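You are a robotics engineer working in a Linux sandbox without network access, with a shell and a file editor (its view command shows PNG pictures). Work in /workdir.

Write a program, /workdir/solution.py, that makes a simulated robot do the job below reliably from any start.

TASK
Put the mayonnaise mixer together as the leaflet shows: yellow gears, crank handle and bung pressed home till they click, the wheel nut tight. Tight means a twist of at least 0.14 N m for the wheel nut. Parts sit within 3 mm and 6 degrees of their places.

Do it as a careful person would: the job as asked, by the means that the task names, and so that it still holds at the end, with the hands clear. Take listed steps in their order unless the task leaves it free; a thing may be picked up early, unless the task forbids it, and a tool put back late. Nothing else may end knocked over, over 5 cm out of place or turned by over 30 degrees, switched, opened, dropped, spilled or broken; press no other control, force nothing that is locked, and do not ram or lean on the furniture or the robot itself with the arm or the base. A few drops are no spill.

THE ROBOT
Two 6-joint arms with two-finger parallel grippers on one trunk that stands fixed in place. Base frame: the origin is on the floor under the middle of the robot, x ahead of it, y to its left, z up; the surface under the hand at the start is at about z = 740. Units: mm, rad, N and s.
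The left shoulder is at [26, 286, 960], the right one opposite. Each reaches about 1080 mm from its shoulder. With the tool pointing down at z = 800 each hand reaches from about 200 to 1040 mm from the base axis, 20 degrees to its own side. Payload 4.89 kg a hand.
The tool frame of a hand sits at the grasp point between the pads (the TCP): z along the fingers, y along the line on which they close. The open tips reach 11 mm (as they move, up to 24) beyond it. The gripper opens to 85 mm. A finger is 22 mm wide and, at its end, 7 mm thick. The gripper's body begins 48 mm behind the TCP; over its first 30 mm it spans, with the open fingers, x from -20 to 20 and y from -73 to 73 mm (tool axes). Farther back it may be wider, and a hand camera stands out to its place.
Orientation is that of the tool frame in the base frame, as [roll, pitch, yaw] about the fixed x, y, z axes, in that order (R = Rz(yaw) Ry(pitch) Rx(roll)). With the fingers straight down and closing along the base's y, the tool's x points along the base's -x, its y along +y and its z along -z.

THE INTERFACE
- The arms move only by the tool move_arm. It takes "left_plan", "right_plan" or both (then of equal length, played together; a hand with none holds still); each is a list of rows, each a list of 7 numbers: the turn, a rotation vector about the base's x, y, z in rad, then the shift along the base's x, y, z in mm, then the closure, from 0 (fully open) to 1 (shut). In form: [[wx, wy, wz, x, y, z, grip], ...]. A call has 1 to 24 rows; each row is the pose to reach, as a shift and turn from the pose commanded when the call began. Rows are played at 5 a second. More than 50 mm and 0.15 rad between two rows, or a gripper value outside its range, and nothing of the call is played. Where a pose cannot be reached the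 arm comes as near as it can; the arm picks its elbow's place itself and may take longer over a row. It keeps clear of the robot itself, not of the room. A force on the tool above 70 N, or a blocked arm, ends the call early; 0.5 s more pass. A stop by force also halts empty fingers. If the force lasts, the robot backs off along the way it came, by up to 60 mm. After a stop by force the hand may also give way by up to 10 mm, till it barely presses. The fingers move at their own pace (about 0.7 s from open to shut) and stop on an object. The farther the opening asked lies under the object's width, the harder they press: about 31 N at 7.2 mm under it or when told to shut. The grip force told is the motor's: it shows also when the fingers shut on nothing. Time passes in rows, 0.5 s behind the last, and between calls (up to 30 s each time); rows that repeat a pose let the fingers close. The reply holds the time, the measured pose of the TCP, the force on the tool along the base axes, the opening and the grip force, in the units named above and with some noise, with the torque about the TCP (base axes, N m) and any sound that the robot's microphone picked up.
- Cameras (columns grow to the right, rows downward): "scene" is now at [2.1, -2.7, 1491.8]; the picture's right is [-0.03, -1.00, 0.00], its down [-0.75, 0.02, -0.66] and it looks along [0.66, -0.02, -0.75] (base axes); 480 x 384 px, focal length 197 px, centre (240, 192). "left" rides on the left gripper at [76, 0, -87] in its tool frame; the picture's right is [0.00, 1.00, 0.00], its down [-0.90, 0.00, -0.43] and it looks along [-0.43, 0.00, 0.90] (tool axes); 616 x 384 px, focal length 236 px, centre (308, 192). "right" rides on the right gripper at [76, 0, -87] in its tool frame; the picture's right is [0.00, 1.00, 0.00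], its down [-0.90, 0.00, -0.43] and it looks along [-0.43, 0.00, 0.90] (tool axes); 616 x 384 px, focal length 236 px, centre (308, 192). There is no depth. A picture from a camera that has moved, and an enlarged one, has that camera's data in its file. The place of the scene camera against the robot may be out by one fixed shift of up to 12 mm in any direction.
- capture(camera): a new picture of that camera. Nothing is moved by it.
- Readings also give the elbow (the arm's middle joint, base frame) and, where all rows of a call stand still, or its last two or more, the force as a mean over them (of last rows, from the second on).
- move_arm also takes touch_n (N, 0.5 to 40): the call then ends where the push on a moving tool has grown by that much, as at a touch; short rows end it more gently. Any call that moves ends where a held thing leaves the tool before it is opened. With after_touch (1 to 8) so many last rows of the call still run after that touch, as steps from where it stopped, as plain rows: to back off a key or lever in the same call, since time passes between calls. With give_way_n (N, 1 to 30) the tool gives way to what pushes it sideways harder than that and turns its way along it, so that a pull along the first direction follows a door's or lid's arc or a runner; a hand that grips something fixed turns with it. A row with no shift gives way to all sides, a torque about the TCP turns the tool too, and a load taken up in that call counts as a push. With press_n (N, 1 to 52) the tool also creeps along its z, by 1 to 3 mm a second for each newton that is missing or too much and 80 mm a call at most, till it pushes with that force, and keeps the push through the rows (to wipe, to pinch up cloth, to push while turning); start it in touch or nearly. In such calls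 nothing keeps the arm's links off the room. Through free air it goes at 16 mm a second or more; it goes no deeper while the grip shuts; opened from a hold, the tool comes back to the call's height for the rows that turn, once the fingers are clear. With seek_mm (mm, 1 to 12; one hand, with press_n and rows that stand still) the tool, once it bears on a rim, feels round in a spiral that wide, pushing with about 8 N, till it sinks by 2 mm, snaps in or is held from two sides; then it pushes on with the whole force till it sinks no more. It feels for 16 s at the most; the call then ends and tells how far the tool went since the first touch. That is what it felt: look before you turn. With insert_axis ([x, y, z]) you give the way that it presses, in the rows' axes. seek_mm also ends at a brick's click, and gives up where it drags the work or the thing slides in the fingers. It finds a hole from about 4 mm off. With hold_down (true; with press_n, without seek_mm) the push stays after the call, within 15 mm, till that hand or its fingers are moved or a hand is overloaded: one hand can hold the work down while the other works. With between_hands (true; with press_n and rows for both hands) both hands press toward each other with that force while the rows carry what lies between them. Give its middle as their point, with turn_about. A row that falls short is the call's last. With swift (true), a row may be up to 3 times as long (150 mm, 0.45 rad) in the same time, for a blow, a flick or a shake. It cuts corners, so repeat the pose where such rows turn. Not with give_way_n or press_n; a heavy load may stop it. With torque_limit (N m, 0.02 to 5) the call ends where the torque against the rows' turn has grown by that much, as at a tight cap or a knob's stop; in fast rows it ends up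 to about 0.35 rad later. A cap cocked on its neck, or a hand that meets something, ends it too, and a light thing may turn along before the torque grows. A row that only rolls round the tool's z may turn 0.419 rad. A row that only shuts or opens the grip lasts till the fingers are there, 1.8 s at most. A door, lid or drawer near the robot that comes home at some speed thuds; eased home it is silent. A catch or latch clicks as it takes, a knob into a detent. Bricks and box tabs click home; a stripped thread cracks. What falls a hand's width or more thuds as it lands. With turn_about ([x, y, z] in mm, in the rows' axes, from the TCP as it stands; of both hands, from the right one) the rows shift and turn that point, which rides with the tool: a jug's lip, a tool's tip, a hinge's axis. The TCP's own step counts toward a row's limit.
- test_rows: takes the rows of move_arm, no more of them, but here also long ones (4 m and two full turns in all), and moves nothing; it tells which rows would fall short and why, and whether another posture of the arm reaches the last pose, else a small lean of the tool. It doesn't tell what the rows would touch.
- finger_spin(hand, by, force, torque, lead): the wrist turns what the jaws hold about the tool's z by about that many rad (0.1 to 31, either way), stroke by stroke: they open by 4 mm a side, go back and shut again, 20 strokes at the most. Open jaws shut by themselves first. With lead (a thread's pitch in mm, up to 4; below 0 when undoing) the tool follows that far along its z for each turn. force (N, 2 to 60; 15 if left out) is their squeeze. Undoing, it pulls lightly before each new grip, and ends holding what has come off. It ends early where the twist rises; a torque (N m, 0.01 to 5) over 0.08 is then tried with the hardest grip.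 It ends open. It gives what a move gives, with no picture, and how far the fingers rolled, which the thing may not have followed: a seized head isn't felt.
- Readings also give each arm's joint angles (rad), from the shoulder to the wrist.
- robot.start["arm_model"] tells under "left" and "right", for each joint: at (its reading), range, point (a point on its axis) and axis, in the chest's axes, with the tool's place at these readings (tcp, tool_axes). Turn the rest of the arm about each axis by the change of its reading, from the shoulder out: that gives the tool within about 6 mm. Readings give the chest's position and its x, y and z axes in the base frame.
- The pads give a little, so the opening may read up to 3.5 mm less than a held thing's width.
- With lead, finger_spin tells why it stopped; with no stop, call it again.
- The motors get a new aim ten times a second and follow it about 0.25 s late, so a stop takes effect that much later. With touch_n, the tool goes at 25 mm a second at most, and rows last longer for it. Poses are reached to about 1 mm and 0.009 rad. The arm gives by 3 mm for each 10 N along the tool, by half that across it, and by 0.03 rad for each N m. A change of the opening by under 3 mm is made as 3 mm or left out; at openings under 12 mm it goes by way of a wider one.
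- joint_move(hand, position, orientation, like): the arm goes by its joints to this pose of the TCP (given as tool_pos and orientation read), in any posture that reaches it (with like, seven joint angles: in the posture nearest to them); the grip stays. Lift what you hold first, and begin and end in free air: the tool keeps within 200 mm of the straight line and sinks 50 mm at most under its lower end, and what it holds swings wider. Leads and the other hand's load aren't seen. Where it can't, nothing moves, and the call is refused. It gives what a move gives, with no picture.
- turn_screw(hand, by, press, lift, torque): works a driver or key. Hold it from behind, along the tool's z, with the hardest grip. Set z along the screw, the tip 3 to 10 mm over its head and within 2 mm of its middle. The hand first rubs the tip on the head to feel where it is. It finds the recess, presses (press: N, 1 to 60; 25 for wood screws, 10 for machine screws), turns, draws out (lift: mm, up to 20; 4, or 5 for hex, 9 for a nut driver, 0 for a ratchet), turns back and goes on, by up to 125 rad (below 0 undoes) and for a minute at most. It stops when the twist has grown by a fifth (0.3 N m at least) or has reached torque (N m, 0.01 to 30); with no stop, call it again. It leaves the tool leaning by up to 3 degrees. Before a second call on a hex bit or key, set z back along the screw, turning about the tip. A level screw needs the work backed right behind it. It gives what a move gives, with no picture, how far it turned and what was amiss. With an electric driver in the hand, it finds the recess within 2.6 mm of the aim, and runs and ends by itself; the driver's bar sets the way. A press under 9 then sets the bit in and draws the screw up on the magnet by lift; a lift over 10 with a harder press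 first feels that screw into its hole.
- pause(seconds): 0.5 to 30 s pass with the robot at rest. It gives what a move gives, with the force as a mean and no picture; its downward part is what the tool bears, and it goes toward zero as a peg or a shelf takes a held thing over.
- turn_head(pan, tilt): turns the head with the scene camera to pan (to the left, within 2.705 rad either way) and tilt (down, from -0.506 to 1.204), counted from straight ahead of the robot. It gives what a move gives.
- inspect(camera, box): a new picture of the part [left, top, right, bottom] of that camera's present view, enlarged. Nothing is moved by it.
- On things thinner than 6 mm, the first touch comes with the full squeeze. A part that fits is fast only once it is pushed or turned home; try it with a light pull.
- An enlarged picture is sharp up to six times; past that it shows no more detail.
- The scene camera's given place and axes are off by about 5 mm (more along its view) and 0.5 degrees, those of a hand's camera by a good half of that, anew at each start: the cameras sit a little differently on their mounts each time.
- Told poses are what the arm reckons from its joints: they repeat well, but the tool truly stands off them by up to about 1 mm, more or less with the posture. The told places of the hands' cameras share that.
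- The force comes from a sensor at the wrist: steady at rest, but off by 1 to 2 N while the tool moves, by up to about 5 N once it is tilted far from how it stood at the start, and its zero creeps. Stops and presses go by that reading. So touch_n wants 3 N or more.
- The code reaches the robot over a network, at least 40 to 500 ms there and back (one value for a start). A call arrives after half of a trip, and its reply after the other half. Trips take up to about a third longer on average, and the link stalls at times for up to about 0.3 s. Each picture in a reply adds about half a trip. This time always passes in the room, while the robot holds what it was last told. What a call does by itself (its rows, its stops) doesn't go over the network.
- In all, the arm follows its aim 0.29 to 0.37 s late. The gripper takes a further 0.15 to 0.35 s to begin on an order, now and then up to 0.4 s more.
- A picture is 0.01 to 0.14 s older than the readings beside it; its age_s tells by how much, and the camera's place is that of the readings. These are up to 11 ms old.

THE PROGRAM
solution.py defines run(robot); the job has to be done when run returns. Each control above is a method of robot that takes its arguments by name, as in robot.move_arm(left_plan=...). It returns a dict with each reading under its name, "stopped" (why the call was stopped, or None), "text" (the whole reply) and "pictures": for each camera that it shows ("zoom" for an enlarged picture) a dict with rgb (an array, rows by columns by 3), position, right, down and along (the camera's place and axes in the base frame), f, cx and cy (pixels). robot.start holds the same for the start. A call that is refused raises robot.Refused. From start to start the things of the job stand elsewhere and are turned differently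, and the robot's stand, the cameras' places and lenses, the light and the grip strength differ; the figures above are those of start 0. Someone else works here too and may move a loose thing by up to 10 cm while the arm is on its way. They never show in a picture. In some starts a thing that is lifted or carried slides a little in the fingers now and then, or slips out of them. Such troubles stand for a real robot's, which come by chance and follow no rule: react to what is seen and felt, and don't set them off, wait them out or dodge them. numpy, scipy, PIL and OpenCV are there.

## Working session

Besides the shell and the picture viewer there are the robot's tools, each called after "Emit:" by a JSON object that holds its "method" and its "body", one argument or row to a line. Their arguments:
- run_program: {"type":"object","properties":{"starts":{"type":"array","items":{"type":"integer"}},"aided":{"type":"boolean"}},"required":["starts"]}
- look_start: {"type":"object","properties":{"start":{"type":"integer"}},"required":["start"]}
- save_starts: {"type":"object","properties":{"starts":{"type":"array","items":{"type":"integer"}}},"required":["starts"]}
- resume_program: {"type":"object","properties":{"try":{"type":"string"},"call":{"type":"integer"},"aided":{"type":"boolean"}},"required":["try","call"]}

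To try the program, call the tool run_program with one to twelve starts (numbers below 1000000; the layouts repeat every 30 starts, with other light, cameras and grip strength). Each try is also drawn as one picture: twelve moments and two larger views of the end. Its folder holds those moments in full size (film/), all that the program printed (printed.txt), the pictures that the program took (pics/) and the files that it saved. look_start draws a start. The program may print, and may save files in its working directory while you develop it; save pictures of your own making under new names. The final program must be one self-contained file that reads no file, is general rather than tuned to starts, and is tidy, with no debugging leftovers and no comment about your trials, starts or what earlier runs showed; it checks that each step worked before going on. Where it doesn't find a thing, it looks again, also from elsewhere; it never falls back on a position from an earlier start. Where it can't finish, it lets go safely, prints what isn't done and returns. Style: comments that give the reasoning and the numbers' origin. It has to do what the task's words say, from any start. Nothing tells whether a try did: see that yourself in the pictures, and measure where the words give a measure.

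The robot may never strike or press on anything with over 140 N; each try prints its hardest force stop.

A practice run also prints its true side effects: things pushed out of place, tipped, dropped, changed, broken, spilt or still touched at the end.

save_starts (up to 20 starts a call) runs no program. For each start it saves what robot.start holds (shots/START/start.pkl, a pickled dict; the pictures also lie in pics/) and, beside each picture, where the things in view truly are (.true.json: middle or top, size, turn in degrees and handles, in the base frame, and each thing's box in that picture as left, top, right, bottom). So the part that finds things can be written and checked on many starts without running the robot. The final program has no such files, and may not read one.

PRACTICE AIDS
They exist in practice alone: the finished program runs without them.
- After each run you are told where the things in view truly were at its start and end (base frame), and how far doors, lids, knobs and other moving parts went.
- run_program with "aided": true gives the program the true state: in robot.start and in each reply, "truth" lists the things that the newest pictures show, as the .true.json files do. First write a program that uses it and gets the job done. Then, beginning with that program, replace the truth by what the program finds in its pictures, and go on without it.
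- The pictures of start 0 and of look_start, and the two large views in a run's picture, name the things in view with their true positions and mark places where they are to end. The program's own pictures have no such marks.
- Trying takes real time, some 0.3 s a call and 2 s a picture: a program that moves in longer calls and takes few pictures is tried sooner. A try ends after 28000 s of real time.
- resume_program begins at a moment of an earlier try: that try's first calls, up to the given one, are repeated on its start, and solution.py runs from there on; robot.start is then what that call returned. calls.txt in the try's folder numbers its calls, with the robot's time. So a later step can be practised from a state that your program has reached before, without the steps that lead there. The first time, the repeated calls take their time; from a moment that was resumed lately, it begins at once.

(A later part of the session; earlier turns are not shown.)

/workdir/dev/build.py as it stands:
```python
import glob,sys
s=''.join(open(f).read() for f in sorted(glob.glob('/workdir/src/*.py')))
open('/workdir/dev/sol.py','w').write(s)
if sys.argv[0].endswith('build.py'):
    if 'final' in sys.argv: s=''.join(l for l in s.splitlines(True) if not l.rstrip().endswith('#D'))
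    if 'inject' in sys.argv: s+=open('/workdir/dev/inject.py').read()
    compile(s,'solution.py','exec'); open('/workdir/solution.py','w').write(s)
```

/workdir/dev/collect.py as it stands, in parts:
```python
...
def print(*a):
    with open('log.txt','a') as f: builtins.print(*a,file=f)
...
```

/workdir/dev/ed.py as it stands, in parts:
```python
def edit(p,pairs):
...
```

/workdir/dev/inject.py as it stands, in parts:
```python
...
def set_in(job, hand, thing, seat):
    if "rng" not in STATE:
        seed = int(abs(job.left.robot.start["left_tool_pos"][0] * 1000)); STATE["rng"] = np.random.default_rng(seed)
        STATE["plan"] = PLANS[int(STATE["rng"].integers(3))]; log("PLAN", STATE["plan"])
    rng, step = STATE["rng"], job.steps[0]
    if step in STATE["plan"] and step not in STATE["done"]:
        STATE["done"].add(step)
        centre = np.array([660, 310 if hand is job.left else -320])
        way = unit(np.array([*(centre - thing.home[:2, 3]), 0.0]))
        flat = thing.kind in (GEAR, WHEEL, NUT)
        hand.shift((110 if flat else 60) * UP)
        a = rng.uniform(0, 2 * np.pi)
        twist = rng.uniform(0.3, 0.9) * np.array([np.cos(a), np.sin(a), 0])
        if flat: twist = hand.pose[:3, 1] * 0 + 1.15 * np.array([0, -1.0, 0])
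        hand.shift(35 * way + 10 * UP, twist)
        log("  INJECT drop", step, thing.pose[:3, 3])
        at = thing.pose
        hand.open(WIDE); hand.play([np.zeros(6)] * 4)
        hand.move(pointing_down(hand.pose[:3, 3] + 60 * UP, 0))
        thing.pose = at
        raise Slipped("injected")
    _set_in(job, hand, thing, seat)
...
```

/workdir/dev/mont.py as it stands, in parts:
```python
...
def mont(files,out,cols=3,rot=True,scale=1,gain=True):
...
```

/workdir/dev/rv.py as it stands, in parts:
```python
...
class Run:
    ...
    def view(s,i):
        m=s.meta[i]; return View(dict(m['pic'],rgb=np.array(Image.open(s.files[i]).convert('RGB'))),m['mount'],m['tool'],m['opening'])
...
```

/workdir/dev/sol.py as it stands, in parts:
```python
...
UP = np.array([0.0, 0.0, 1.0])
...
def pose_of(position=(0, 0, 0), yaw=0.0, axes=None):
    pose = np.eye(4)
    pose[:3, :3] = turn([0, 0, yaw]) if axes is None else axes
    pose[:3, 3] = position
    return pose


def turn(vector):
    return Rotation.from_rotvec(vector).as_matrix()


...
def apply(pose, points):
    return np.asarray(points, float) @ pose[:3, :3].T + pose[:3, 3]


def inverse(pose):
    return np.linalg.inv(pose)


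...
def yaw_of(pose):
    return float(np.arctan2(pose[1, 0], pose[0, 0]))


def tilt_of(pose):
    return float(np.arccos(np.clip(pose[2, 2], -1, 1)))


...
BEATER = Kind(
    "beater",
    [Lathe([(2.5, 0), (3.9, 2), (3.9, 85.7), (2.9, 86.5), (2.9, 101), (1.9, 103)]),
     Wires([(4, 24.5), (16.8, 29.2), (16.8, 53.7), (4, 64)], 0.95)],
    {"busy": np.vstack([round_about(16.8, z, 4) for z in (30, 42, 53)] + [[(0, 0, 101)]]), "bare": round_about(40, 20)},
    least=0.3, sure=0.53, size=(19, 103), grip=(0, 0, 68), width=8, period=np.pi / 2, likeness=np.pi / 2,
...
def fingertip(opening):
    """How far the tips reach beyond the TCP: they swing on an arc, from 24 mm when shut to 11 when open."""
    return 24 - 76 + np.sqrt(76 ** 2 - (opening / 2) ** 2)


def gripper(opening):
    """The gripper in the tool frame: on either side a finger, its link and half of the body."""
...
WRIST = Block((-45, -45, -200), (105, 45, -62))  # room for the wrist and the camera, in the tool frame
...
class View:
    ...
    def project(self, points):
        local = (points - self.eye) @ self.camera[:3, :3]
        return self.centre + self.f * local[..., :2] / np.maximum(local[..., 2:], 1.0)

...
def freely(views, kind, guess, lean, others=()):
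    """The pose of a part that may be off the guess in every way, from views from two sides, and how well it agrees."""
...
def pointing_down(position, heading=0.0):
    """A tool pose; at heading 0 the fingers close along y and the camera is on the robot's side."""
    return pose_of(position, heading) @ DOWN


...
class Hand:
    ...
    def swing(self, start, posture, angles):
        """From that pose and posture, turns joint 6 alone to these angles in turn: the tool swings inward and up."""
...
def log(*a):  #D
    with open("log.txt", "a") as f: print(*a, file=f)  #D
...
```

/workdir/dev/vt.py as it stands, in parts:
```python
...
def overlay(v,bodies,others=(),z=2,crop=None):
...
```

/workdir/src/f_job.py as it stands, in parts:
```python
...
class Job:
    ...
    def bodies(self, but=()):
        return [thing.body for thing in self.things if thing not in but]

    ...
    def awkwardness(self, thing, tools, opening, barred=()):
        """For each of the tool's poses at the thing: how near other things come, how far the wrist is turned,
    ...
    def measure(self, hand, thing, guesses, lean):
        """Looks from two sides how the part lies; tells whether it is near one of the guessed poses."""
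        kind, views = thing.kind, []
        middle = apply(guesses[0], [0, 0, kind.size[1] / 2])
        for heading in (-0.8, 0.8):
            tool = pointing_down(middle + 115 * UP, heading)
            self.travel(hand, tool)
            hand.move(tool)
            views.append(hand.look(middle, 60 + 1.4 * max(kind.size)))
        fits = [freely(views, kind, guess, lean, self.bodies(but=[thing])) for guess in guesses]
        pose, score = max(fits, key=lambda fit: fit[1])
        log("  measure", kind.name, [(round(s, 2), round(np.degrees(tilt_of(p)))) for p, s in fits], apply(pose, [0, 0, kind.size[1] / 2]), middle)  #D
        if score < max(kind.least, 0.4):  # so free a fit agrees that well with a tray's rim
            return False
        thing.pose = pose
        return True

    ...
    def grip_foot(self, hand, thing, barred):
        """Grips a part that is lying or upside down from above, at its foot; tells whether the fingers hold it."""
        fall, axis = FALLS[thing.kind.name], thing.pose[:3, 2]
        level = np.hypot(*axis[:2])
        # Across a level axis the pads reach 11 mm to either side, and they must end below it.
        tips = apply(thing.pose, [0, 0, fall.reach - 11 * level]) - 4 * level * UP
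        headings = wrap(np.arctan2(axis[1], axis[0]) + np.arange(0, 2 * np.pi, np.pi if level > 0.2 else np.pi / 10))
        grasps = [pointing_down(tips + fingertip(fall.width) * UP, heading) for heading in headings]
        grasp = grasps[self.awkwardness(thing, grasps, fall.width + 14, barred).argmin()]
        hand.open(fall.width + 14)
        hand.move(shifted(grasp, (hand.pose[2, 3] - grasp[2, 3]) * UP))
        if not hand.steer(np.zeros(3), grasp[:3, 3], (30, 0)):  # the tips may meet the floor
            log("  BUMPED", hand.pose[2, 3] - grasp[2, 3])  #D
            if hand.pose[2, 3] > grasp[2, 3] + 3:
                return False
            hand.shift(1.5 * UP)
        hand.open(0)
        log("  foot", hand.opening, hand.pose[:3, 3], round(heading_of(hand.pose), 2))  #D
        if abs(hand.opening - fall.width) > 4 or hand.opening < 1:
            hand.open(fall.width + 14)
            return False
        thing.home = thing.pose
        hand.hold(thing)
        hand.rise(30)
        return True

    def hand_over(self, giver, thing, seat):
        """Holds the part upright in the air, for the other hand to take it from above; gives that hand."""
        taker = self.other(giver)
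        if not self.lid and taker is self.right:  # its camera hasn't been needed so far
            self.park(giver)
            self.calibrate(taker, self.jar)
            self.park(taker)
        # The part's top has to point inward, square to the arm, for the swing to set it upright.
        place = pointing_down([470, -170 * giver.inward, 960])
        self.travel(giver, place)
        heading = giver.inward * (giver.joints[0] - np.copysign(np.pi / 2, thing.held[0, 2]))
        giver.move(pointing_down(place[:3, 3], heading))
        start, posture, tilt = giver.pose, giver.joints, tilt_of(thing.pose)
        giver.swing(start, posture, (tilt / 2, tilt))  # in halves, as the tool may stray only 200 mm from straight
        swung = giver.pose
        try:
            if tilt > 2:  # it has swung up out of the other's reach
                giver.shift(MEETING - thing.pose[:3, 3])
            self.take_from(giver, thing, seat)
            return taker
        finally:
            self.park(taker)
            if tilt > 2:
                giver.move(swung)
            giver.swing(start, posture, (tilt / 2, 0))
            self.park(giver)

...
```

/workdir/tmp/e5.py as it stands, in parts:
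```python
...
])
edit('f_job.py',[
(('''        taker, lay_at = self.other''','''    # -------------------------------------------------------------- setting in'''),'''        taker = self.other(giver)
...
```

```bash
cd /workdir; tail -42 runs/022_start132/log.txt | cut -c1-200; cat dev/rv.py dev/mont.py; sed -n 1,60p dev/vt.py
```

```text
    #21
  confirm beater 0.46 [ 0.4  -0.01  0.  ] 85.2 
    #22
  pre 0.64 [-0.05 -0.01] 88.0 heading -0.08 off [0.12 0.79 0.2 ]
    #23
  gripped 0.61 7.9 [ 0.07  0.38 92.09] 31.7
  INJECT drop second beater [566.28 206.57 868.66]
    ! left  ['heard: thud'] [587.4 266.1 935.7] 85.2 t 141.9
  SLIPPED [566.28 206.57 868.66]
    #24
  confirm beater 0.09 [-8.37 -1.    0.  ] 118.2 
    #25
    #26
    #27
    #28
    #29
    #30
    #31
  finds beater [(0.8, array([584., 234.])), (0.75, array([565., 150.])), (0.58, array([565., 400.]))]
    #32
    #33
  measure beater [(0.54, 89), (0.45, 93), (0.29, 63), (0.24, 63), (0.31, 101), (0.3, 94), (0.45, 93)] [572.65 183.91 759.03] [572.72 183.85 756.83]
  foot 7.9 [581.1 223.3 777.4] 1.35
    #34
    #35
    #36
    #37
    #38
calib right [ 1.42 -2.45 -0.35] [-3.47  2.54  0.87] [0.05 2.09] 0.26
  swing left [ 426.     6.3 1027.8] [-0.19 -0.67 -0.72] [-0.18 -0.69  0.7 ] [0.27 0.04 0.   2.02 2.06 0.8  1.57] [72.8, 409.1, 1385.0] 257.4
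  swing left [ 406.2  -63.4 1195.5] [-0.26 -0.96 -0.02] [-0.   -0.02  1.  ] [0.27 0.03 0.   2.01 1.96 0.02 1.5 ] [68.9, 410.2, 1385.0] 259.2
    #39
    #40
  measure beater [(0.17, 7)] [ 395.81  -85.62 1240.96] [ 401.52  -82.15 1235.34]
    #41
    #42
  measure beater [(0.21, 10)] [ 397.71  -89.49 1233.16] [ 401.52  -82.15 1235.34]
    #43
    #44
  measure beater [(0.19, 8)] [ 396.08  -86.85 1242.21] [ 401.52  -82.15 1235.34]
  swing left [ 425.7    6.7 1027.7] [-0.18 -0.67 -0.72] [-0.19 -0.69  0.7 ] [0.27 0.04 0.   2.02 2.06 0.8  1.57] [73.1, 409.0, 1385.1] 300.8
  swing left [469.8 170.4 959.5] [-0.  0. -1.] [-0.26 -0.97 -0.  ] [0.27 0.04 0.   2.02 2.05 1.57 1.57] [72.0, 409.0, 1384.9] 302.6
"""views of a dev run"""
import pickle,glob,re,numpy as np
from PIL import Image
from vt import *
class Run:
    def __init__(s,d):
        s.d=d; s.meta=pickle.load(open(d+'/views.pkl','rb'))
        s.files=[f for f in sorted(glob.glob(d+'/pics/*.png')) if not f.split('/')[-1].startswith('000_')]
        s.lines=open(d+'/log.txt').read().split('\n')
    def view(s,i):
        m=s.meta[i]; return View(dict(m['pic'],rgb=np.array(Image.open(s.files[i]).convert('RGB'))),m['mount'],m['tool'],m['opening'])
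    def index(s):
        """(step, view index, first log line after it)"""
        out=[];step='';last=None
        for l in s.lines:
            if l.startswith('    #'): last=int(l.strip()[1:])
            elif l and l[0].isupper(): step=l
            elif l.strip() and last is not None and not l.strip().startswith('!'): out.append((step,last,l.strip())); last=None
        return out
import sys,numpy as np
from PIL import Image,ImageDraw
def mont(files,out,cols=3,rot=True,scale=1,gain=True):
    ims=[]
    for f in files:
        im=Image.open(f).convert('RGB') if isinstance(f,str) else Image.fromarray(f)
        if rot: im=im.rotate(180)
        if gain:
            a=np.asarray(im).astype(float); a=a*min(2.5,240/max(1,np.percentile(a,99.5))); im=Image.fromarray(a.clip(0,255).astype('uint8'))
        if scale!=1: im=im.resize((int(im.width*scale),int(im.height*scale)),Image.LANCZOS)
        if isinstance(f,str): ImageDraw.Draw(im).text((2,2),f.split('/')[-1],fill=(255,0,255))
        ims.append(im)
    w=max(i.width for i in ims);h=max(i.height for i in ims)
    M=Image.new('RGB',(w*min(cols,len(ims)),h*((len(ims)+cols-1)//cols)))
    for k,i in enumerate(ims): M.paste(i,(k%cols*w,k//cols*h))
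    M.save(out)
if __name__=='__main__':
    mont(sys.argv[3:],sys.argv[1],int(sys.argv[2]))
import sys,os; sys.path.insert(0,'/workdir/dev')
exec(open('/workdir/dev/build.py').read())
from sol import *
import sol, data, pickle, glob, time
from mont import mont
np.set_printoptions(precision=2,suppress=True,linewidth=160)
K={'mixer jar':JAR,'mixer beater':BEATER,'mixer lid':LID,'small gear':GEAR,'crank wheel':WHEEL,'wheel nut':NUT,'crank handle':HANDLE,'lid bung':BUNG,'oil dripper':DRIPPER,'dripper needle':NEEDLE}
def tool(m): return pose_of(m['pose'][0],axes=m['pose'][1])
def view(m,mount=np.eye(4)): return View(data.pic(m),mount,tool(m),m['width'])
def tpose(t): return pose_of([*t['centre'][:2],t['foot_top_z'][0]],np.radians(t['yaw']))
def truths(m,name): return [t for t in m['truth'] if t['name']==name]
def nearest(m,name): return min(truths(m,name),key=lambda t:np.linalg.norm(np.array(t['centre'][:2])-m['pose'][0][:2]))
def overlay(v,bodies,others=(),z=2,crop=None):
    a=v.rgb*min(3,235/np.percentile(v.rgb,99))
    im=cv2.resize(a.clip(0,255).astype('uint8'),None,fx=z,fy=z,interpolation=cv2.INTER_CUBIC)
    P,T=v.edges_of(bodies,others); allp=(v.project(P)+.5)*z-.5
    for p in allp: cv2.circle(im,(int(p[0]*16),int(p[1]*16)),14,(255,0,255),-1,cv2.LINE_AA,4)
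    if crop and len(allp):
        c=(np.min(allp,0)+np.max(allp,0))/2; x=int(np.clip(c[0]-crop[0]/2,0,im.shape[1]-crop[0])); y=int(np.clip(c[1]-crop[1]/2,0,im.shape[0]-crop[1]))
        im=im[y:y+crop[1],x:x+crop[0]]
    return np.ascontiguousarray(im)
```

```bash
cd /workdir; python dev/build.py >/dev/null; cat > tmp/a132.py <<'E'
import sys; sys.path.insert(0,'/workdir/dev')
from rv import *
r=Run('runs/022_start132')
ims=[]
for i in (32,33,39,40):
    v=r.view(i); th=[t for t in r.meta[i]['things'] if t[0]=='beater'][1]
    ims.append(overlay(v,[(BEATER.solids,th[1])],z=1))
mont(ims,'tmp/m.png',2,rot=False)
E
python tmp/a132.py
```

```text
(no output)
```

View /workdir/tmp/m.png

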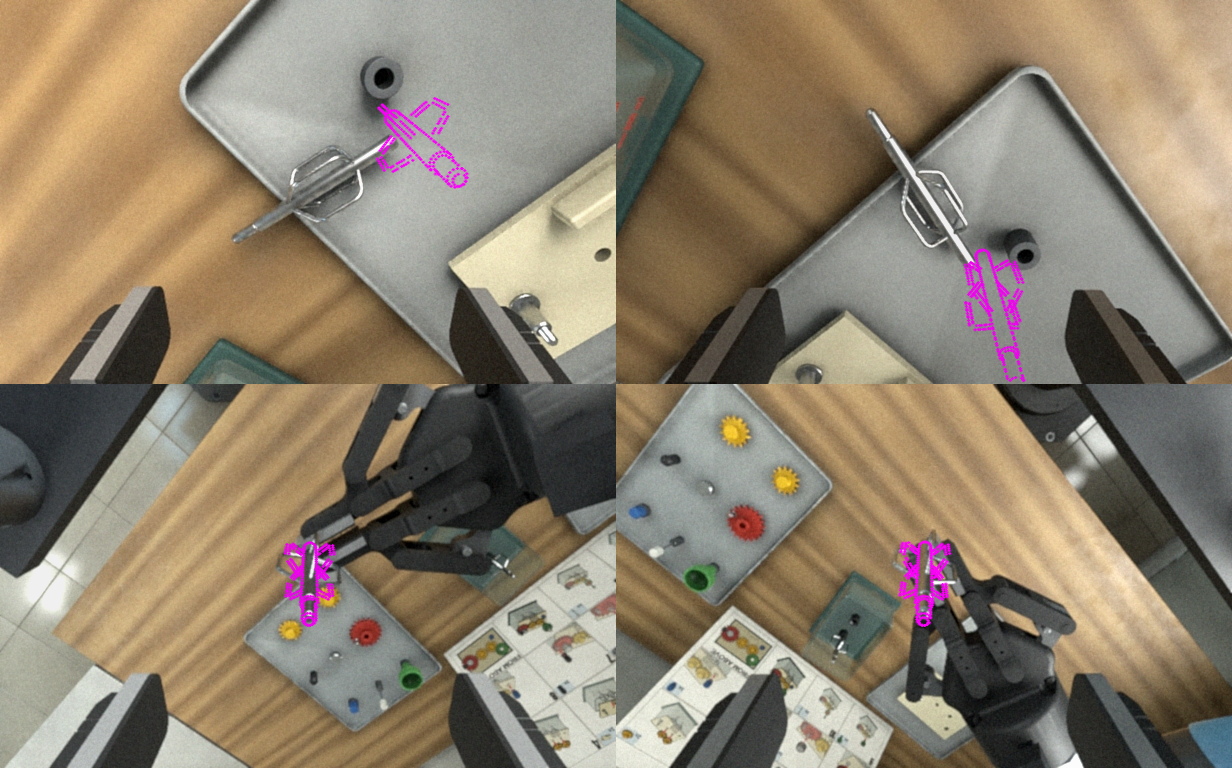

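```bash
cd /workdir; cat > tmp/a132.py <<'E'
import sys; sys.path.insert(0,'/workdir/dev')
from rv import *
r=Run('runs/022_start132')
ims=[]
vs=[r.view(i) for i in (39,40)]
th=[t for t in r.meta[39]['things'] if t[0]=='beater'][1]
hand=[t for t in r.meta[39]['things'] if t[0]=='hand'][0]
others=[([*gripper(7.9),WRIST],hand[1])]
for v in vs:
    c=v.project(apply(th[1],[0,0,60])).astype(int)
    a=(v.rgb[c[1]-70:c[1]+70,c[0]-70:c[0]+70]).clip(0,255).astype('uint8')
    ims.append(cv2.resize(a,None,fx=4,fy=4,interpolation=cv2.INTER_CUBIC))
best=[]
for yaw in np.arange(0,1.57,0.2):
    p,s=freely(vs,BEATER,th[1]@pose_of(yaw=yaw),0.1,others); best.append((s,p)); print(round(yaw,1),round(s,2),(inverse(th[1])@p)[:3,3],np.degrees(tilt_of(p)),np.degrees(yaw_of(inverse(th[1])@p)))
p=max(best,key=lambda b:b[0])[1]
for v in vs:
    c=v.project(apply(th[1],[0,0,60])).astype(int)
    o=overlay(v,[(BEATER.solids,p)],others,z=4); ims.append(o[4*c[1]-280:4*c[1]+280,4*c[0]-280:4*c[0]+280])
mont(ims,'tmp/m.png',2,rot=False)
E
python tmp/a132.py
```

```text
0.0 0.17 [ 7.94 -1.19  5.98] 6.873274377446696 25.3588259020236
0.2 0.18 [8.29 3.26 2.06] 8.23380875315777 10.69645203994365
0.4 0.52 [ 1.74  0.71 -5.68] 1.1693027439559678 29.02537403699867
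0.6 0.51 [ 0.43  0.64 -4.27] 0.2658165434432112 33.047480959992896
0.8 0.5 [ 0.05 -0.   -4.67] 0.5825557927414534 30.825889500677167
1.0 0.27 [ 2.6  -0.3   7.43] 2.0023218524906685 54.18765026160574
1.2 0.36 [ 7.1   6.18 -7.19] 5.747675102522523 39.62352427676586
1.4 0.31 [ 8.09  6.87 -6.56] 6.439794804803687 112.93707317134046
```

View /workdir/tmp/m.png

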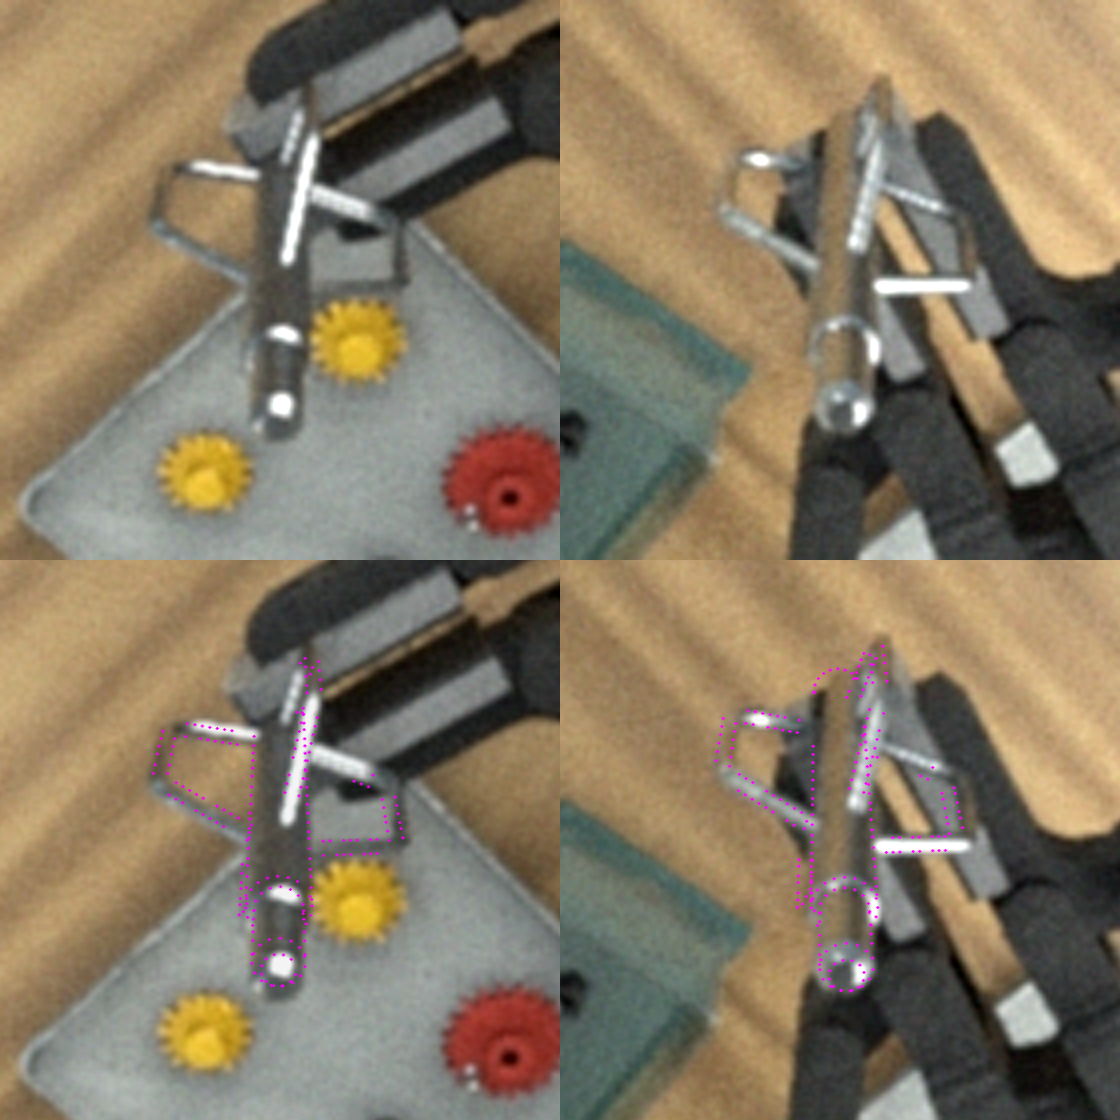

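```bash
cd /workdir; cat > tmp/b.py <<'E'
import sys; sys.path.insert(0,'/workdir/dev')
from rv import *
ims=[]
for d in ('runs/022_start127','runs/022_start128'):
    r=Run(d); n=len(r.meta)
    for i in (n-2,n-1): ims.append(r.view(i).rgb.astype('uint8'))
mont(ims,'tmp/m.png',2,rot=True)
E
python tmp/b.py
```

```text
(no output)
```

View /workdir/tmp/m.png

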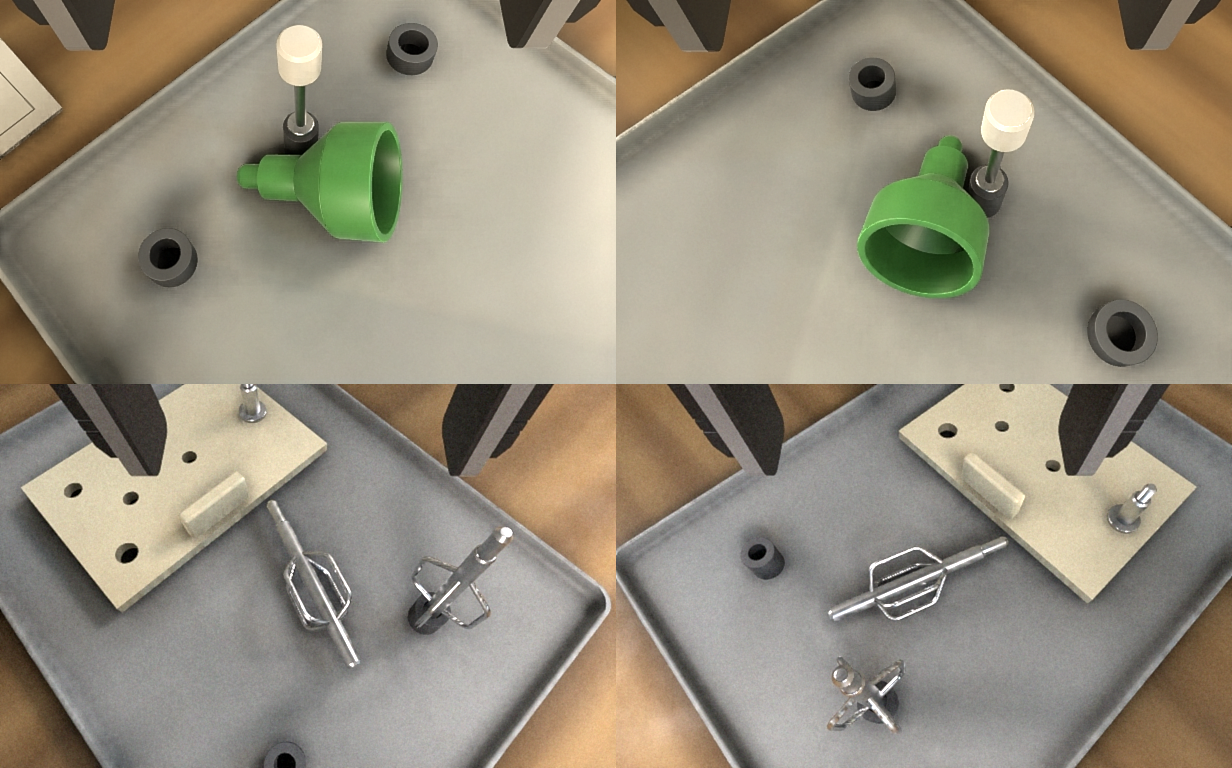

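```bash
cd /workdir; cat dev/ed.py; cat > tmp/e1.py <<'E'
import sys; sys.path.insert(0,'/workdir/dev')
from ed import edit
edit('f_job.py',[
("""        fits = [freely(views, kind, guess, lean, self.bodies(but=[thing])) for guess in guesses]
""","""        fits = [freely(views, kind, guess @ pose_of(yaw=roll), lean, self.bodies(but=[thing]))
                for guess in guesses for roll in np.arange(0, kind.likeness + 0.01, 0.55)]  # it may have rolled
"""),
("""        grasps = [pointing_down(tips + fingertip(fall.width) * UP, heading) for heading in headings]
        grasp = grasps[self.awkwardness(thing, grasps, fall.width + 14, barred).argmin()]
""","""        # Where something stands in the way, the hand leans along the part; a pad's corner is then its lowest point.
        ways = list(itertools.product(headings, (0, 0.45, -0.45) if level > 0.9 else [0]))
        grasps = [pose_of(tips + 11 * abs(np.sin(lean)) * UP, heading) @ pose_of(axes=turn([0, lean, 0]))
                  @ pointing_down(fingertip(fall.width) * UP) for heading, lean in ways]
        costs = self.awkwardness(thing, grasps, fall.width + 14, barred) + [30 * abs(lean) for _, lean in ways]
        log("  ways", [(round(h, 1), l, round(c)) for (h, l), c in zip(ways, costs)][:6])  #D
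        grasp = grasps[costs.argmin()]
"""),
("""        giver.swing(start, posture, (tilt / 2, tilt))  # in halves, as the tool may stray only 200 mm from straight
""","""        # The tool may stray only 200 mm from straight, so there is a halt on the way; but not at a quarter turn,
        # where joints 5 and 7 line up.
        halt = 0.4 * tilt
        giver.swing(start, posture, (halt, tilt))
"""),
("giver.swing(start, posture, (tilt / 2, 0))","giver.swing(start, posture, (halt, 0))"),
])
E
python tmp/e1.py
sed -i 's/^PLANS = .*/PLANS = [("first gear", "wheel nut", "needle"), ("second gear", "crank wheel", "wheel nut"), ("first beater", "crank wheel", "dripper")]/' dev/inject.py
sed -i 's/hand.shift(35 \* way + 10 \* UP, twist)/hand.shift(15 * way + 10 * UP, twist)/' dev/inject.py
python dev/build.py inject
```

```text
def edit(p,pairs):
    p='/workdir/src/'+p; s=open(p).read()
    for a,b in pairs:
        if isinstance(a,tuple):
            i=s.index(a[0]); j=s.index(a[1],i); s=s[:i]+b+s[j:]
        else:
            assert s.count(a)==1,(s.count(a),a); s=s.replace(a,b)
    open(p,'w').write(s)
```

Emit:
{"method": "run_program", "body": {
  "starts": [150,151,152,153,154,155,156,157],
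  "aided": true
}}

```text
start 150: the program ran to its end; ended at 1054 s after 480 calls; force stops 0; side effects: none; picture: runs/023_start150/film.png
truly, at the start (base frame, mm): mixer jar middle [685.0, -4.0, 786.0], turned 97.0 degrees; mixer beater middle [554.0, 364.0, 795.0], turned -85.0 degrees; mixer beater middle [563.0, 265.0, 795.0], turned -85.0 degrees; mixer lid middle [718.0, 319.0, 768.0], turned -85.0 degrees; crank wheel middle [636.0, -280.0, 755.0], turned -82.0 degrees; oil dripper middle [743.0, -255.0, 775.0], turned -82.0 degrees; dripper needle middle [753.0, -324.0, 784.0], turned -82.0 degrees; small gear middle [532.0, -295.0, 755.0], turned -82.0 degrees; small gear middle [546.0, -394.0, 755.0], turned -82.0 degrees; wheel nut middle [647.0, -359.0, 751.0], turned -82.0 degrees; crank handle middle [655.0, -419.0, 760.0], turned -82.0 degrees; lid bung middle [763.0, -393.0, 758.0], turned -82.0 degrees; gear tray middle [649.0, -339.0, 753.0], turned -82.0 degrees; whisk tray middle [659.0, 313.0, 751.0], turned -85.0 degrees
truly, at the end (base frame, mm): mixer jar middle [686.0, -4.0, 786.0], turned 97.0 degrees; mixer beater middle [690.0, -37.0, 807.0], turned -83.0 degrees; mixer beater middle [685.0, 4.0, 807.0], turned -82.0 degrees; mixer lid middle [686.0, -3.0, 850.0], turned 98.0 degrees; crank wheel middle [678.0, 56.0, 853.0], turned 94.0 degrees; oil dripper middle [666.0, -61.0, 859.0], turned -59.0 degrees; dripper needle middle [666.0, -61.0, 874.0], turned 133.0 degrees; small gear middle [690.0, -37.0, 854.0], turned -83.0 degrees; small gear middle [685.0, 4.0, 854.0], turned -146.0 degrees; wheel nut middle [678.0, 55.0, 871.0], turned -60.0 degrees; crank handle middle [676.0, 78.0, 870.0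], turned -124.0 degrees; lid bung middle [721.0, -54.0, 844.0], turned -85.0 degrees; gear tray middle [649.0, -339.0, 753.0], turned -82.0 degrees; whisk tray middle [659.0, 313.0, 751.0], turned -85.0 degrees

start 151: the program ran to its end; ended at 404 s after 140 calls; force stops 0; side effects: none; picture: runs/023_start151/film.png
truly, at the start (base frame, mm): mixer jar middle [722.0, -90.0, 786.0], turned 30.0 degrees; mixer beater middle [658.0, 387.0, 795.0], turned -99.0 degrees; mixer beater middle [642.0, 288.0, 795.0], turned -99.0 degrees; mixer lid middle [806.0, 303.0, 768.0], turned -99.0 degrees; crank wheel middle [690.0, -283.0, 755.0], turned -86.0 degrees; oil dripper middle [799.0, -265.0, 775.0], turned -86.0 degrees; dripper needle middle [804.0, -335.0, 784.0], turned -86.0 degrees; small gear middle [585.0, -290.0, 755.0], turned -86.0 degrees; small gear middle [592.0, -390.0, 755.0], turned -86.0 degrees; wheel nut middle [695.0, -363.0, 751.0], turned -86.0 degrees; crank handle middle [699.0, -423.0, 760.0], turned -86.0 degrees; lid bung middle [809.0, -405.0, 758.0], turned -86.0 degrees; gear tray middle [699.0, -342.0, 753.0], turned -86.0 degrees
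truly, at the end (base frame, mm): mixer jar middle [722.0, -90.0, 786.0], turned 30.0 degrees; mixer beater middle [610.0, 318.0, 758.0], turned -81.0 degrees; mixer beater middle [638.0, 286.0, 795.0], turned -101.0 degrees; mixer lid middle [806.0, 303.0, 768.0], turned -99.0 degrees; crank wheel middle [690.0, -283.0, 755.0], turned -86.0 degrees; oil dripper middle [799.0, -265.0, 775.0], turned -86.0 degrees; dripper needle middle [804.0, -335.0, 784.0], turned -86.0 degrees; small gear middle [585.0, -290.0, 755.0], turned -86.0 degrees; small gear middle [592.0, -390.0, 755.0], turned -86.0 degrees; wheel nut middle [695.0, -363.0, 751.0], turned -86.0 degrees; crank handle middle [699.0, -423.0, 760.0], turned -86.0 degrees; lid bung middle [809.0, -405.0, 758.0], turned -86.0 degrees; gear tray middle [699.0, -342.0, 753.0], turned -86.0 degrees; whisk tray middle [747.0, 312.0, 751.0], turned -99.0 degrees
Stopped: the fallen beater could not be gripped. Not done: first beater, second beater, lid, first gear, second gear, crank wheel, wheel nut, crank handle, bung, dripper, needle.

start 152: the program ran to its end; ended at 616 s after 294 calls; force stops 0; side effects: none; picture: runs/023_start152/film.png
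truly, at the start (base frame, mm): mixer jar middle [721.0, -15.0, 786.0], turned -26.0 degrees; mixer beater middle [554.0, 378.0, 795.0], turned -91.0 degrees; mixer beater middle [552.0, 278.0, 795.0], turned -91.0 degrees; mixer lid middle [713.0, 314.0, 768.0], turned -91.0 degrees; crank wheel middle [636.0, -224.0, 755.0], turned -90.0 degrees; oil dripper middle [746.0, -213.0, 775.0], turned -90.0 degrees; dripper needle middle [746.0, -283.0, 784.0], turned -90.0 degrees; small gear middle [531.0, -224.0, 755.0], turned -90.0 degrees; small gear middle [531.0, -324.0, 755.0], turned -90.0 degrees; wheel nut middle [636.0, -304.0, 751.0], turned -90.0 degrees; crank handle middle [637.0, -364.0, 760.0], turned -90.0 degrees; lid bung middle [747.0, -353.0, 758.0], turned -90.0 degrees; whisk tray middle [653.0, 315.0, 751.0], turned -91.0 degrees; gear tray middle [641.0, -284.0, 753.0], turned -90.0 degrees; mixer leaflet middle [948.0, -8.0, 873.0], turned -89.0 degrees
truly, at the end (base frame, mm): mixer jar middle [721.0, -14.0, 786.0], turned -26.0 degrees; mixer beater middle [690.0, 0.0, 807.0], turned -115.0 degrees; mixer beater middle [728.0, -18.0, 807.0], turned -116.0 degrees; mixer lid middle [721.0, -14.0, 850.0], turned -26.0 degrees; crank wheel middle [775.0, -40.0, 853.0], turned -26.0 degrees; oil dripper middle [746.0, -213.0, 775.0], turned -90.0 degrees; dripper needle middle [746.0, -283.0, 784.0], turned -90.0 degrees; small gear middle [728.0, -18.0, 854.0], turned -116.0 degrees; small gear middle [690.0, 0.0, 854.0], turned -77.0 degrees; wheel nut middle [635.0, -311.0, 751.0], turned -98.0 degrees; crank handle middle [637.0, -364.0, 760.0], turned -90.0 degrees; lid bung middle [747.0, -353.0, 758.0], turned -90.0 degrees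; whisk tray middle [653.0, 315.0, 751.0], turned -91.0 degrees; gear tray middle [641.0, -284.0, 753.0], turned -90.0 degrees
Stopped: it found no way there; nothing moved. Not done: wheel nut, crank handle, bung, dripper, needle.

start 153: the program ran to its end; ended at 1151 s after 548 calls; force stops 0; side effects: none; picture: runs/023_start153/film.png
truly, at the start (base frame, mm): mixer jar middle [633.0, -14.0, 786.0], turned 121.0 degrees; mixer beater middle [602.0, 386.0, 795.0], turned -91.0 degrees; mixer beater middle [600.0, 286.0, 795.0], turned -91.0 degrees; mixer lid middle [761.0, 323.0, 768.0], turned -91.0 degrees; crank wheel middle [646.0, -273.0, 755.0], turned -92.0 degrees; oil dripper middle [757.0, -267.0, 775.0], turned -92.0 degrees; dripper needle middle [755.0, -337.0, 784.0], turned -92.0 degrees; small gear middle [542.0, -270.0, 755.0], turned -92.0 degrees; small gear middle [538.0, -370.0, 755.0], turned -92.0 degrees; wheel nut middle [644.0, -353.0, 751.0], turned -92.0 degrees; crank handle middle [642.0, -413.0, 760.0], turned -92.0 degrees; lid bung middle [752.0, -407.0, 758.0], turned -92.0 degrees; whisk tray middle [701.0, 324.0, 751.0], turned -91.0 degrees; gear tray middle [650.0, -333.0, 753.0], turned -92.0 degrees
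truly, at the end (base frame, mm): mixer jar middle [633.0, -14.0, 786.0], turned 121.0 degrees; mixer beater middle [629.0, -8.0, 807.0], turned -149.0 degrees; mixer beater middle [651.0, -44.0, 807.0], turned 120.0 degrees; mixer lid middle [633.0, -15.0, 850.0], turned 121.0 degrees; crank wheel middle [603.0, 36.0, 853.0], turned 120.0 degrees; oil dripper middle [743.0, -248.0, 759.0], turned -104.0 degrees; dripper needle middle [755.0, -337.0, 784.0], turned -92.0 degrees; small gear middle [651.0, -44.0, 854.0], turned -85.0 degrees; small gear middle [629.0, -8.0, 854.0], turned -149.0 degrees; wheel nut middle [603.0, 36.0, 871.0], turned -89.0 degrees; crank handle middle [592.0, 55.0, 870.0], turned 171.0 degrees; lid bung middle [686.0, -48.0, 844.0], turned -131.0 degrees; gear tray middle [650.0, -333.0, 753.0], turned -92.0 degrees; whisk tray middle [701.0, 324.0, 751.0], turned -91.0 degrees
Stopped: the fallen dripper could not be gripped. Not done: dripper, needle.

start 154: the program ran to its end; ended at 1180 s after 513 calls; force stops 0; side effects: none; picture: runs/023_start154/film.png
truly, at the start (base frame, mm): mixer jar middle [628.0, 29.0, 786.0], turned 1.0 degrees; mixer beater middle [527.0, 310.0, 795.0], turned -77.0 degrees; mixer beater middle [550.0, 213.0, 795.0], turned -77.0 degrees; mixer lid middle [697.0, 289.0, 768.0], turned -77.0 degrees; crank wheel middle [641.0, -295.0, 755.0], turned -91.0 degrees; oil dripper middle [751.0, -287.0, 775.0], turned -91.0 degrees; dripper needle middle [750.0, -357.0, 784.0], turned -91.0 degrees; small gear middle [536.0, -294.0, 755.0], turned -91.0 degrees; small gear middle [535.0, -394.0, 755.0], turned -91.0 degrees; wheel nut middle [640.0, -375.0, 751.0],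 turned -91.0 degrees; crank handle middle [639.0, -435.0, 760.0], turned -91.0 degrees; lid bung middle [749.0, -427.0, 758.0], turned -91.0 degrees; gear tray middle [645.0, -355.0, 753.0], turned -91.0 degrees; whisk tray middle [638.0, 275.0, 751.0], turned -77.0 degrees
truly, at the end (base frame, mm): mixer jar middle [629.0, 29.0, 786.0], turned 1.0 degrees; mixer beater middle [595.0, 28.0, 807.0], turned -88.0 degrees; mixer beater middle [637.0, 29.0, 807.0], turned -88.0 degrees; mixer lid middle [628.0, 29.0, 850.0], turned 1.0 degrees; crank wheel middle [687.0, 30.0, 853.0], turned -2.0 degrees; oil dripper middle [572.0, 55.0, 859.0], turned -113.0 degrees; dripper needle middle [571.0, 55.0, 874.0], turned -103.0 degrees; small gear middle [595.0, 28.0, 854.0], turned -103.0 degrees; small gear middle [637.0, 29.0, 854.0], turned -87.0 degrees; wheel nut middle [687.0, 30.0, 871.0], turned -11.0 degrees; crank handle middle [710.0, 30.0, 870.0], turned -143.0 degrees; lid bung middle [574.0, -1.0, 844.0], turned -64.0 degrees; gear tray middle [645.0, -355.0, 753.0], turned -91.0 degrees; whisk tray middle [638.0, 275.0, 751.0], turned -77.0 degrees

start 155: the program ran to its end; ended at 641 s after 376 calls; force stops 0; side effects: none; picture: runs/023_start155/film.png
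truly, at the start (base frame, mm): mixer jar middle [719.0, 1.0, 786.0], turned -117.0 degrees; mixer beater middle [615.0, 358.0, 795.0], turned -90.0 degrees; mixer beater middle [615.0, 258.0, 795.0], turned -90.0 degrees; mixer lid middle [775.0, 299.0, 768.0], turned -90.0 degrees; crank wheel middle [710.0, -290.0, 755.0], turned -93.0 degrees; oil dripper middle [820.0, -287.0, 775.0], turned -93.0 degrees; dripper needle middle [816.0, -357.0, 784.0], turned -93.0 degrees; small gear middle [605.0, -284.0, 755.0], turned -93.0 degrees; small gear middle [599.0, -384.0, 755.0], turned -93.0 degrees; wheel nut middle [705.0, -370.0, 751.0], turned -93.0 degrees; crank handle middle [702.0, -430.0, 760.0], turned -93.0 degrees; lid bung middle [812.0, -426.0, 758.0], turned -93.0 degrees; whisk tray middle [715.0, 299.0, 751.0], turned -90.0 degrees; gear tray middle [711.0, -351.0, 753.0], turned -93.0 degrees
truly, at the end (base frame, mm): mixer jar middle [719.0, 1.0, 786.0], turned -117.0 degrees; mixer beater middle [734.0, 32.0, 807.0], turned -117.0 degrees; mixer beater middle [715.0, -6.0, 807.0], turned -29.0 degrees; mixer lid middle [719.0, 1.0, 850.0], turned -117.0 degrees; crank wheel middle [692.0, -52.0, 853.0], turned -118.0 degrees; oil dripper middle [820.0, -287.0, 775.0], turned -93.0 degrees; dripper needle middle [816.0, -357.0, 784.0], turned -93.0 degrees; small gear middle [734.0, 32.0, 854.0], turned -92.0 degrees; small gear middle [715.0, -6.0, 854.0], turned -53.0 degrees; wheel nut middle [683.0, -363.0, 751.0], turned -45.0 degrees; crank handle middle [702.0, -430.0, 760.0], turned -93.0 degrees; lid bung middle [812.0, -426.0, 758.0], turned -93.0 degrees; gear tray middle [711.0, -351.0, 753.0], turned -93.0 degrees; whisk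 tray middle [715.0, 299.0, 751.0], turned -90.0 degrees
Stopped: it found no way there; nothing moved. Not done: wheel nut, crank handle, bung, dripper, needle.

start 156: the program ran to its end; ended at 518 s after 295 calls; force stops 0; side effects: none; picture: runs/023_start156/film.png
truly, at the start (base frame, mm): mixer jar middle [689.0, 69.0, 786.0], turned 56.0 degrees; mixer beater middle [556.0, 405.0, 795.0], turned -92.0 degrees; mixer beater middle [552.0, 305.0, 795.0], turned -92.0 degrees; mixer lid middle [714.0, 339.0, 768.0], turned -92.0 degrees; crank wheel middle [649.0, -223.0, 755.0], turned -90.0 degrees; oil dripper middle [759.0, -213.0, 775.0], turned -90.0 degrees; dripper needle middle [760.0, -283.0, 784.0], turned -90.0 degrees; small gear middle [544.0, -224.0, 755.0], turned -90.0 degrees; small gear middle [545.0, -324.0, 755.0], turned -90.0 degrees; wheel nut middle [650.0, -303.0, 751.0], turned -90.0 degrees; crank handle middle [650.0, -363.0, 760.0], turned -90.0 degrees; lid bung middle [760.0, -353.0, 758.0], turned -90.0 degrees; gear tray middle [655.0, -283.0, 753.0], turned -90.0 degrees; whisk tray middle [654.0, 341.0, 751.0], turned -92.0 degrees
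truly, at the end (base frame, mm): mixer jar middle [689.0, 69.0, 786.0], turned 56.0 degrees; mixer beater middle [670.0, 40.0, 807.0], turned -123.0 degrees; mixer beater middle [693.0, 75.0, 807.0], turned -35.0 degrees; mixer lid middle [689.0, 68.0, 850.0], turned 56.0 degrees; crank wheel middle [722.0, 117.0, 853.0], turned 56.0 degrees; oil dripper middle [759.0, -213.0, 775.0], turned -90.0 degrees; dripper needle middle [760.0, -283.0, 784.0], turned -90.0 degrees; small gear middle [693.0, 75.0, 854.0], turned -34.0 degrees; small gear middle [670.0, 40.0, 854.0], turned -98.0 degrees; wheel nut middle [650.0, -314.0, 751.0], turned -101.0 degrees; crank handle middle [684.0, -318.0, 760.0], turned -82.0 degrees; lid bung middle [760.0, -353.0, 758.0], turned -90.0 degrees; whisk tray middle [654.0, 341.0, 751.0], turned -92.0 degrees; gear tray middle [655.0, -283.0, 753.0], turned -90.0 degrees
Stopped: it found no way there; nothing moved. Not done: wheel nut, crank handle, bung, dripper, needle.

start 157: the program ran to its end; ended at 522 s after 298 calls; force stops 0; side effects: none; picture: runs/023_start157/film.png
truly, at the start (base frame, mm): mixer jar middle [567.0, 58.0, 786.0], turned 155.0 degrees; mixer beater middle [485.0, 381.0, 795.0], turned -80.0 degrees; mixer beater middle [502.0, 283.0, 795.0], turned -80.0 degrees; mixer lid middle [653.0, 349.0, 768.0], turned -80.0 degrees; crank wheel middle [603.0, -222.0, 755.0], turned -92.0 degrees; oil dripper middle [713.0, -216.0, 775.0], turned -92.0 degrees; dripper needle middle [711.0, -286.0, 784.0], turned -92.0 degrees; small gear middle [498.0, -218.0, 755.0], turned -92.0 degrees; small gear middle [494.0, -318.0, 755.0], turned -92.0 degrees; wheel nut middle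 [600.0, -302.0, 751.0], turned -92.0 degrees; crank handle middle [598.0, -362.0, 760.0], turned -92.0 degrees; lid bung middle [708.0, -356.0, 758.0], turned -92.0 degrees; gear tray middle [606.0, -282.0, 753.0], turned -92.0 degrees; whisk tray middle [594.0, 339.0, 751.0], turned -80.0 degrees; mixer leaflet middle [893.0, -15.0, 873.0], turned -89.0 degrees
truly, at the end (base frame, mm): mixer jar middle [567.0, 58.0, 786.0], turned 155.0 degrees; mixer beater middle [560.0, 62.0, 807.0], turned -114.0 degrees; mixer beater middle [598.0, 44.0, 807.0], turned -115.0 degrees; mixer lid middle [567.0, 59.0, 850.0], turned 155.0 degrees; crank wheel middle [513.0, 84.0, 853.0], turned 156.0 degrees; oil dripper middle [713.0, -216.0, 775.0], turned -92.0 degrees; dripper needle middle [711.0, -286.0, 784.0], turned -92.0 degrees; small gear middle [560.0, 62.0, 854.0], turned -115.0 degrees; small gear middle [598.0, 44.0, 854.0], turned -102.0 degrees; wheel nut middle [606.0, -314.0, 751.0], turned -36.0 degrees; crank handle middle [598.0, -362.0, 760.0], turned -92.0 degrees; lid bung middle [708.0, -356.0, 758.0], turned -92.0 degrees; whisk tray middle [594.0, 339.0, 751.0], turned -80.0 degrees; gear tray middle [606.0, -282.0, 753.0], turned -92.0 degrees
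Stopped: it found no way there; nothing moved. Not done: wheel nut, crank handle, bung, dripper, needle.
```

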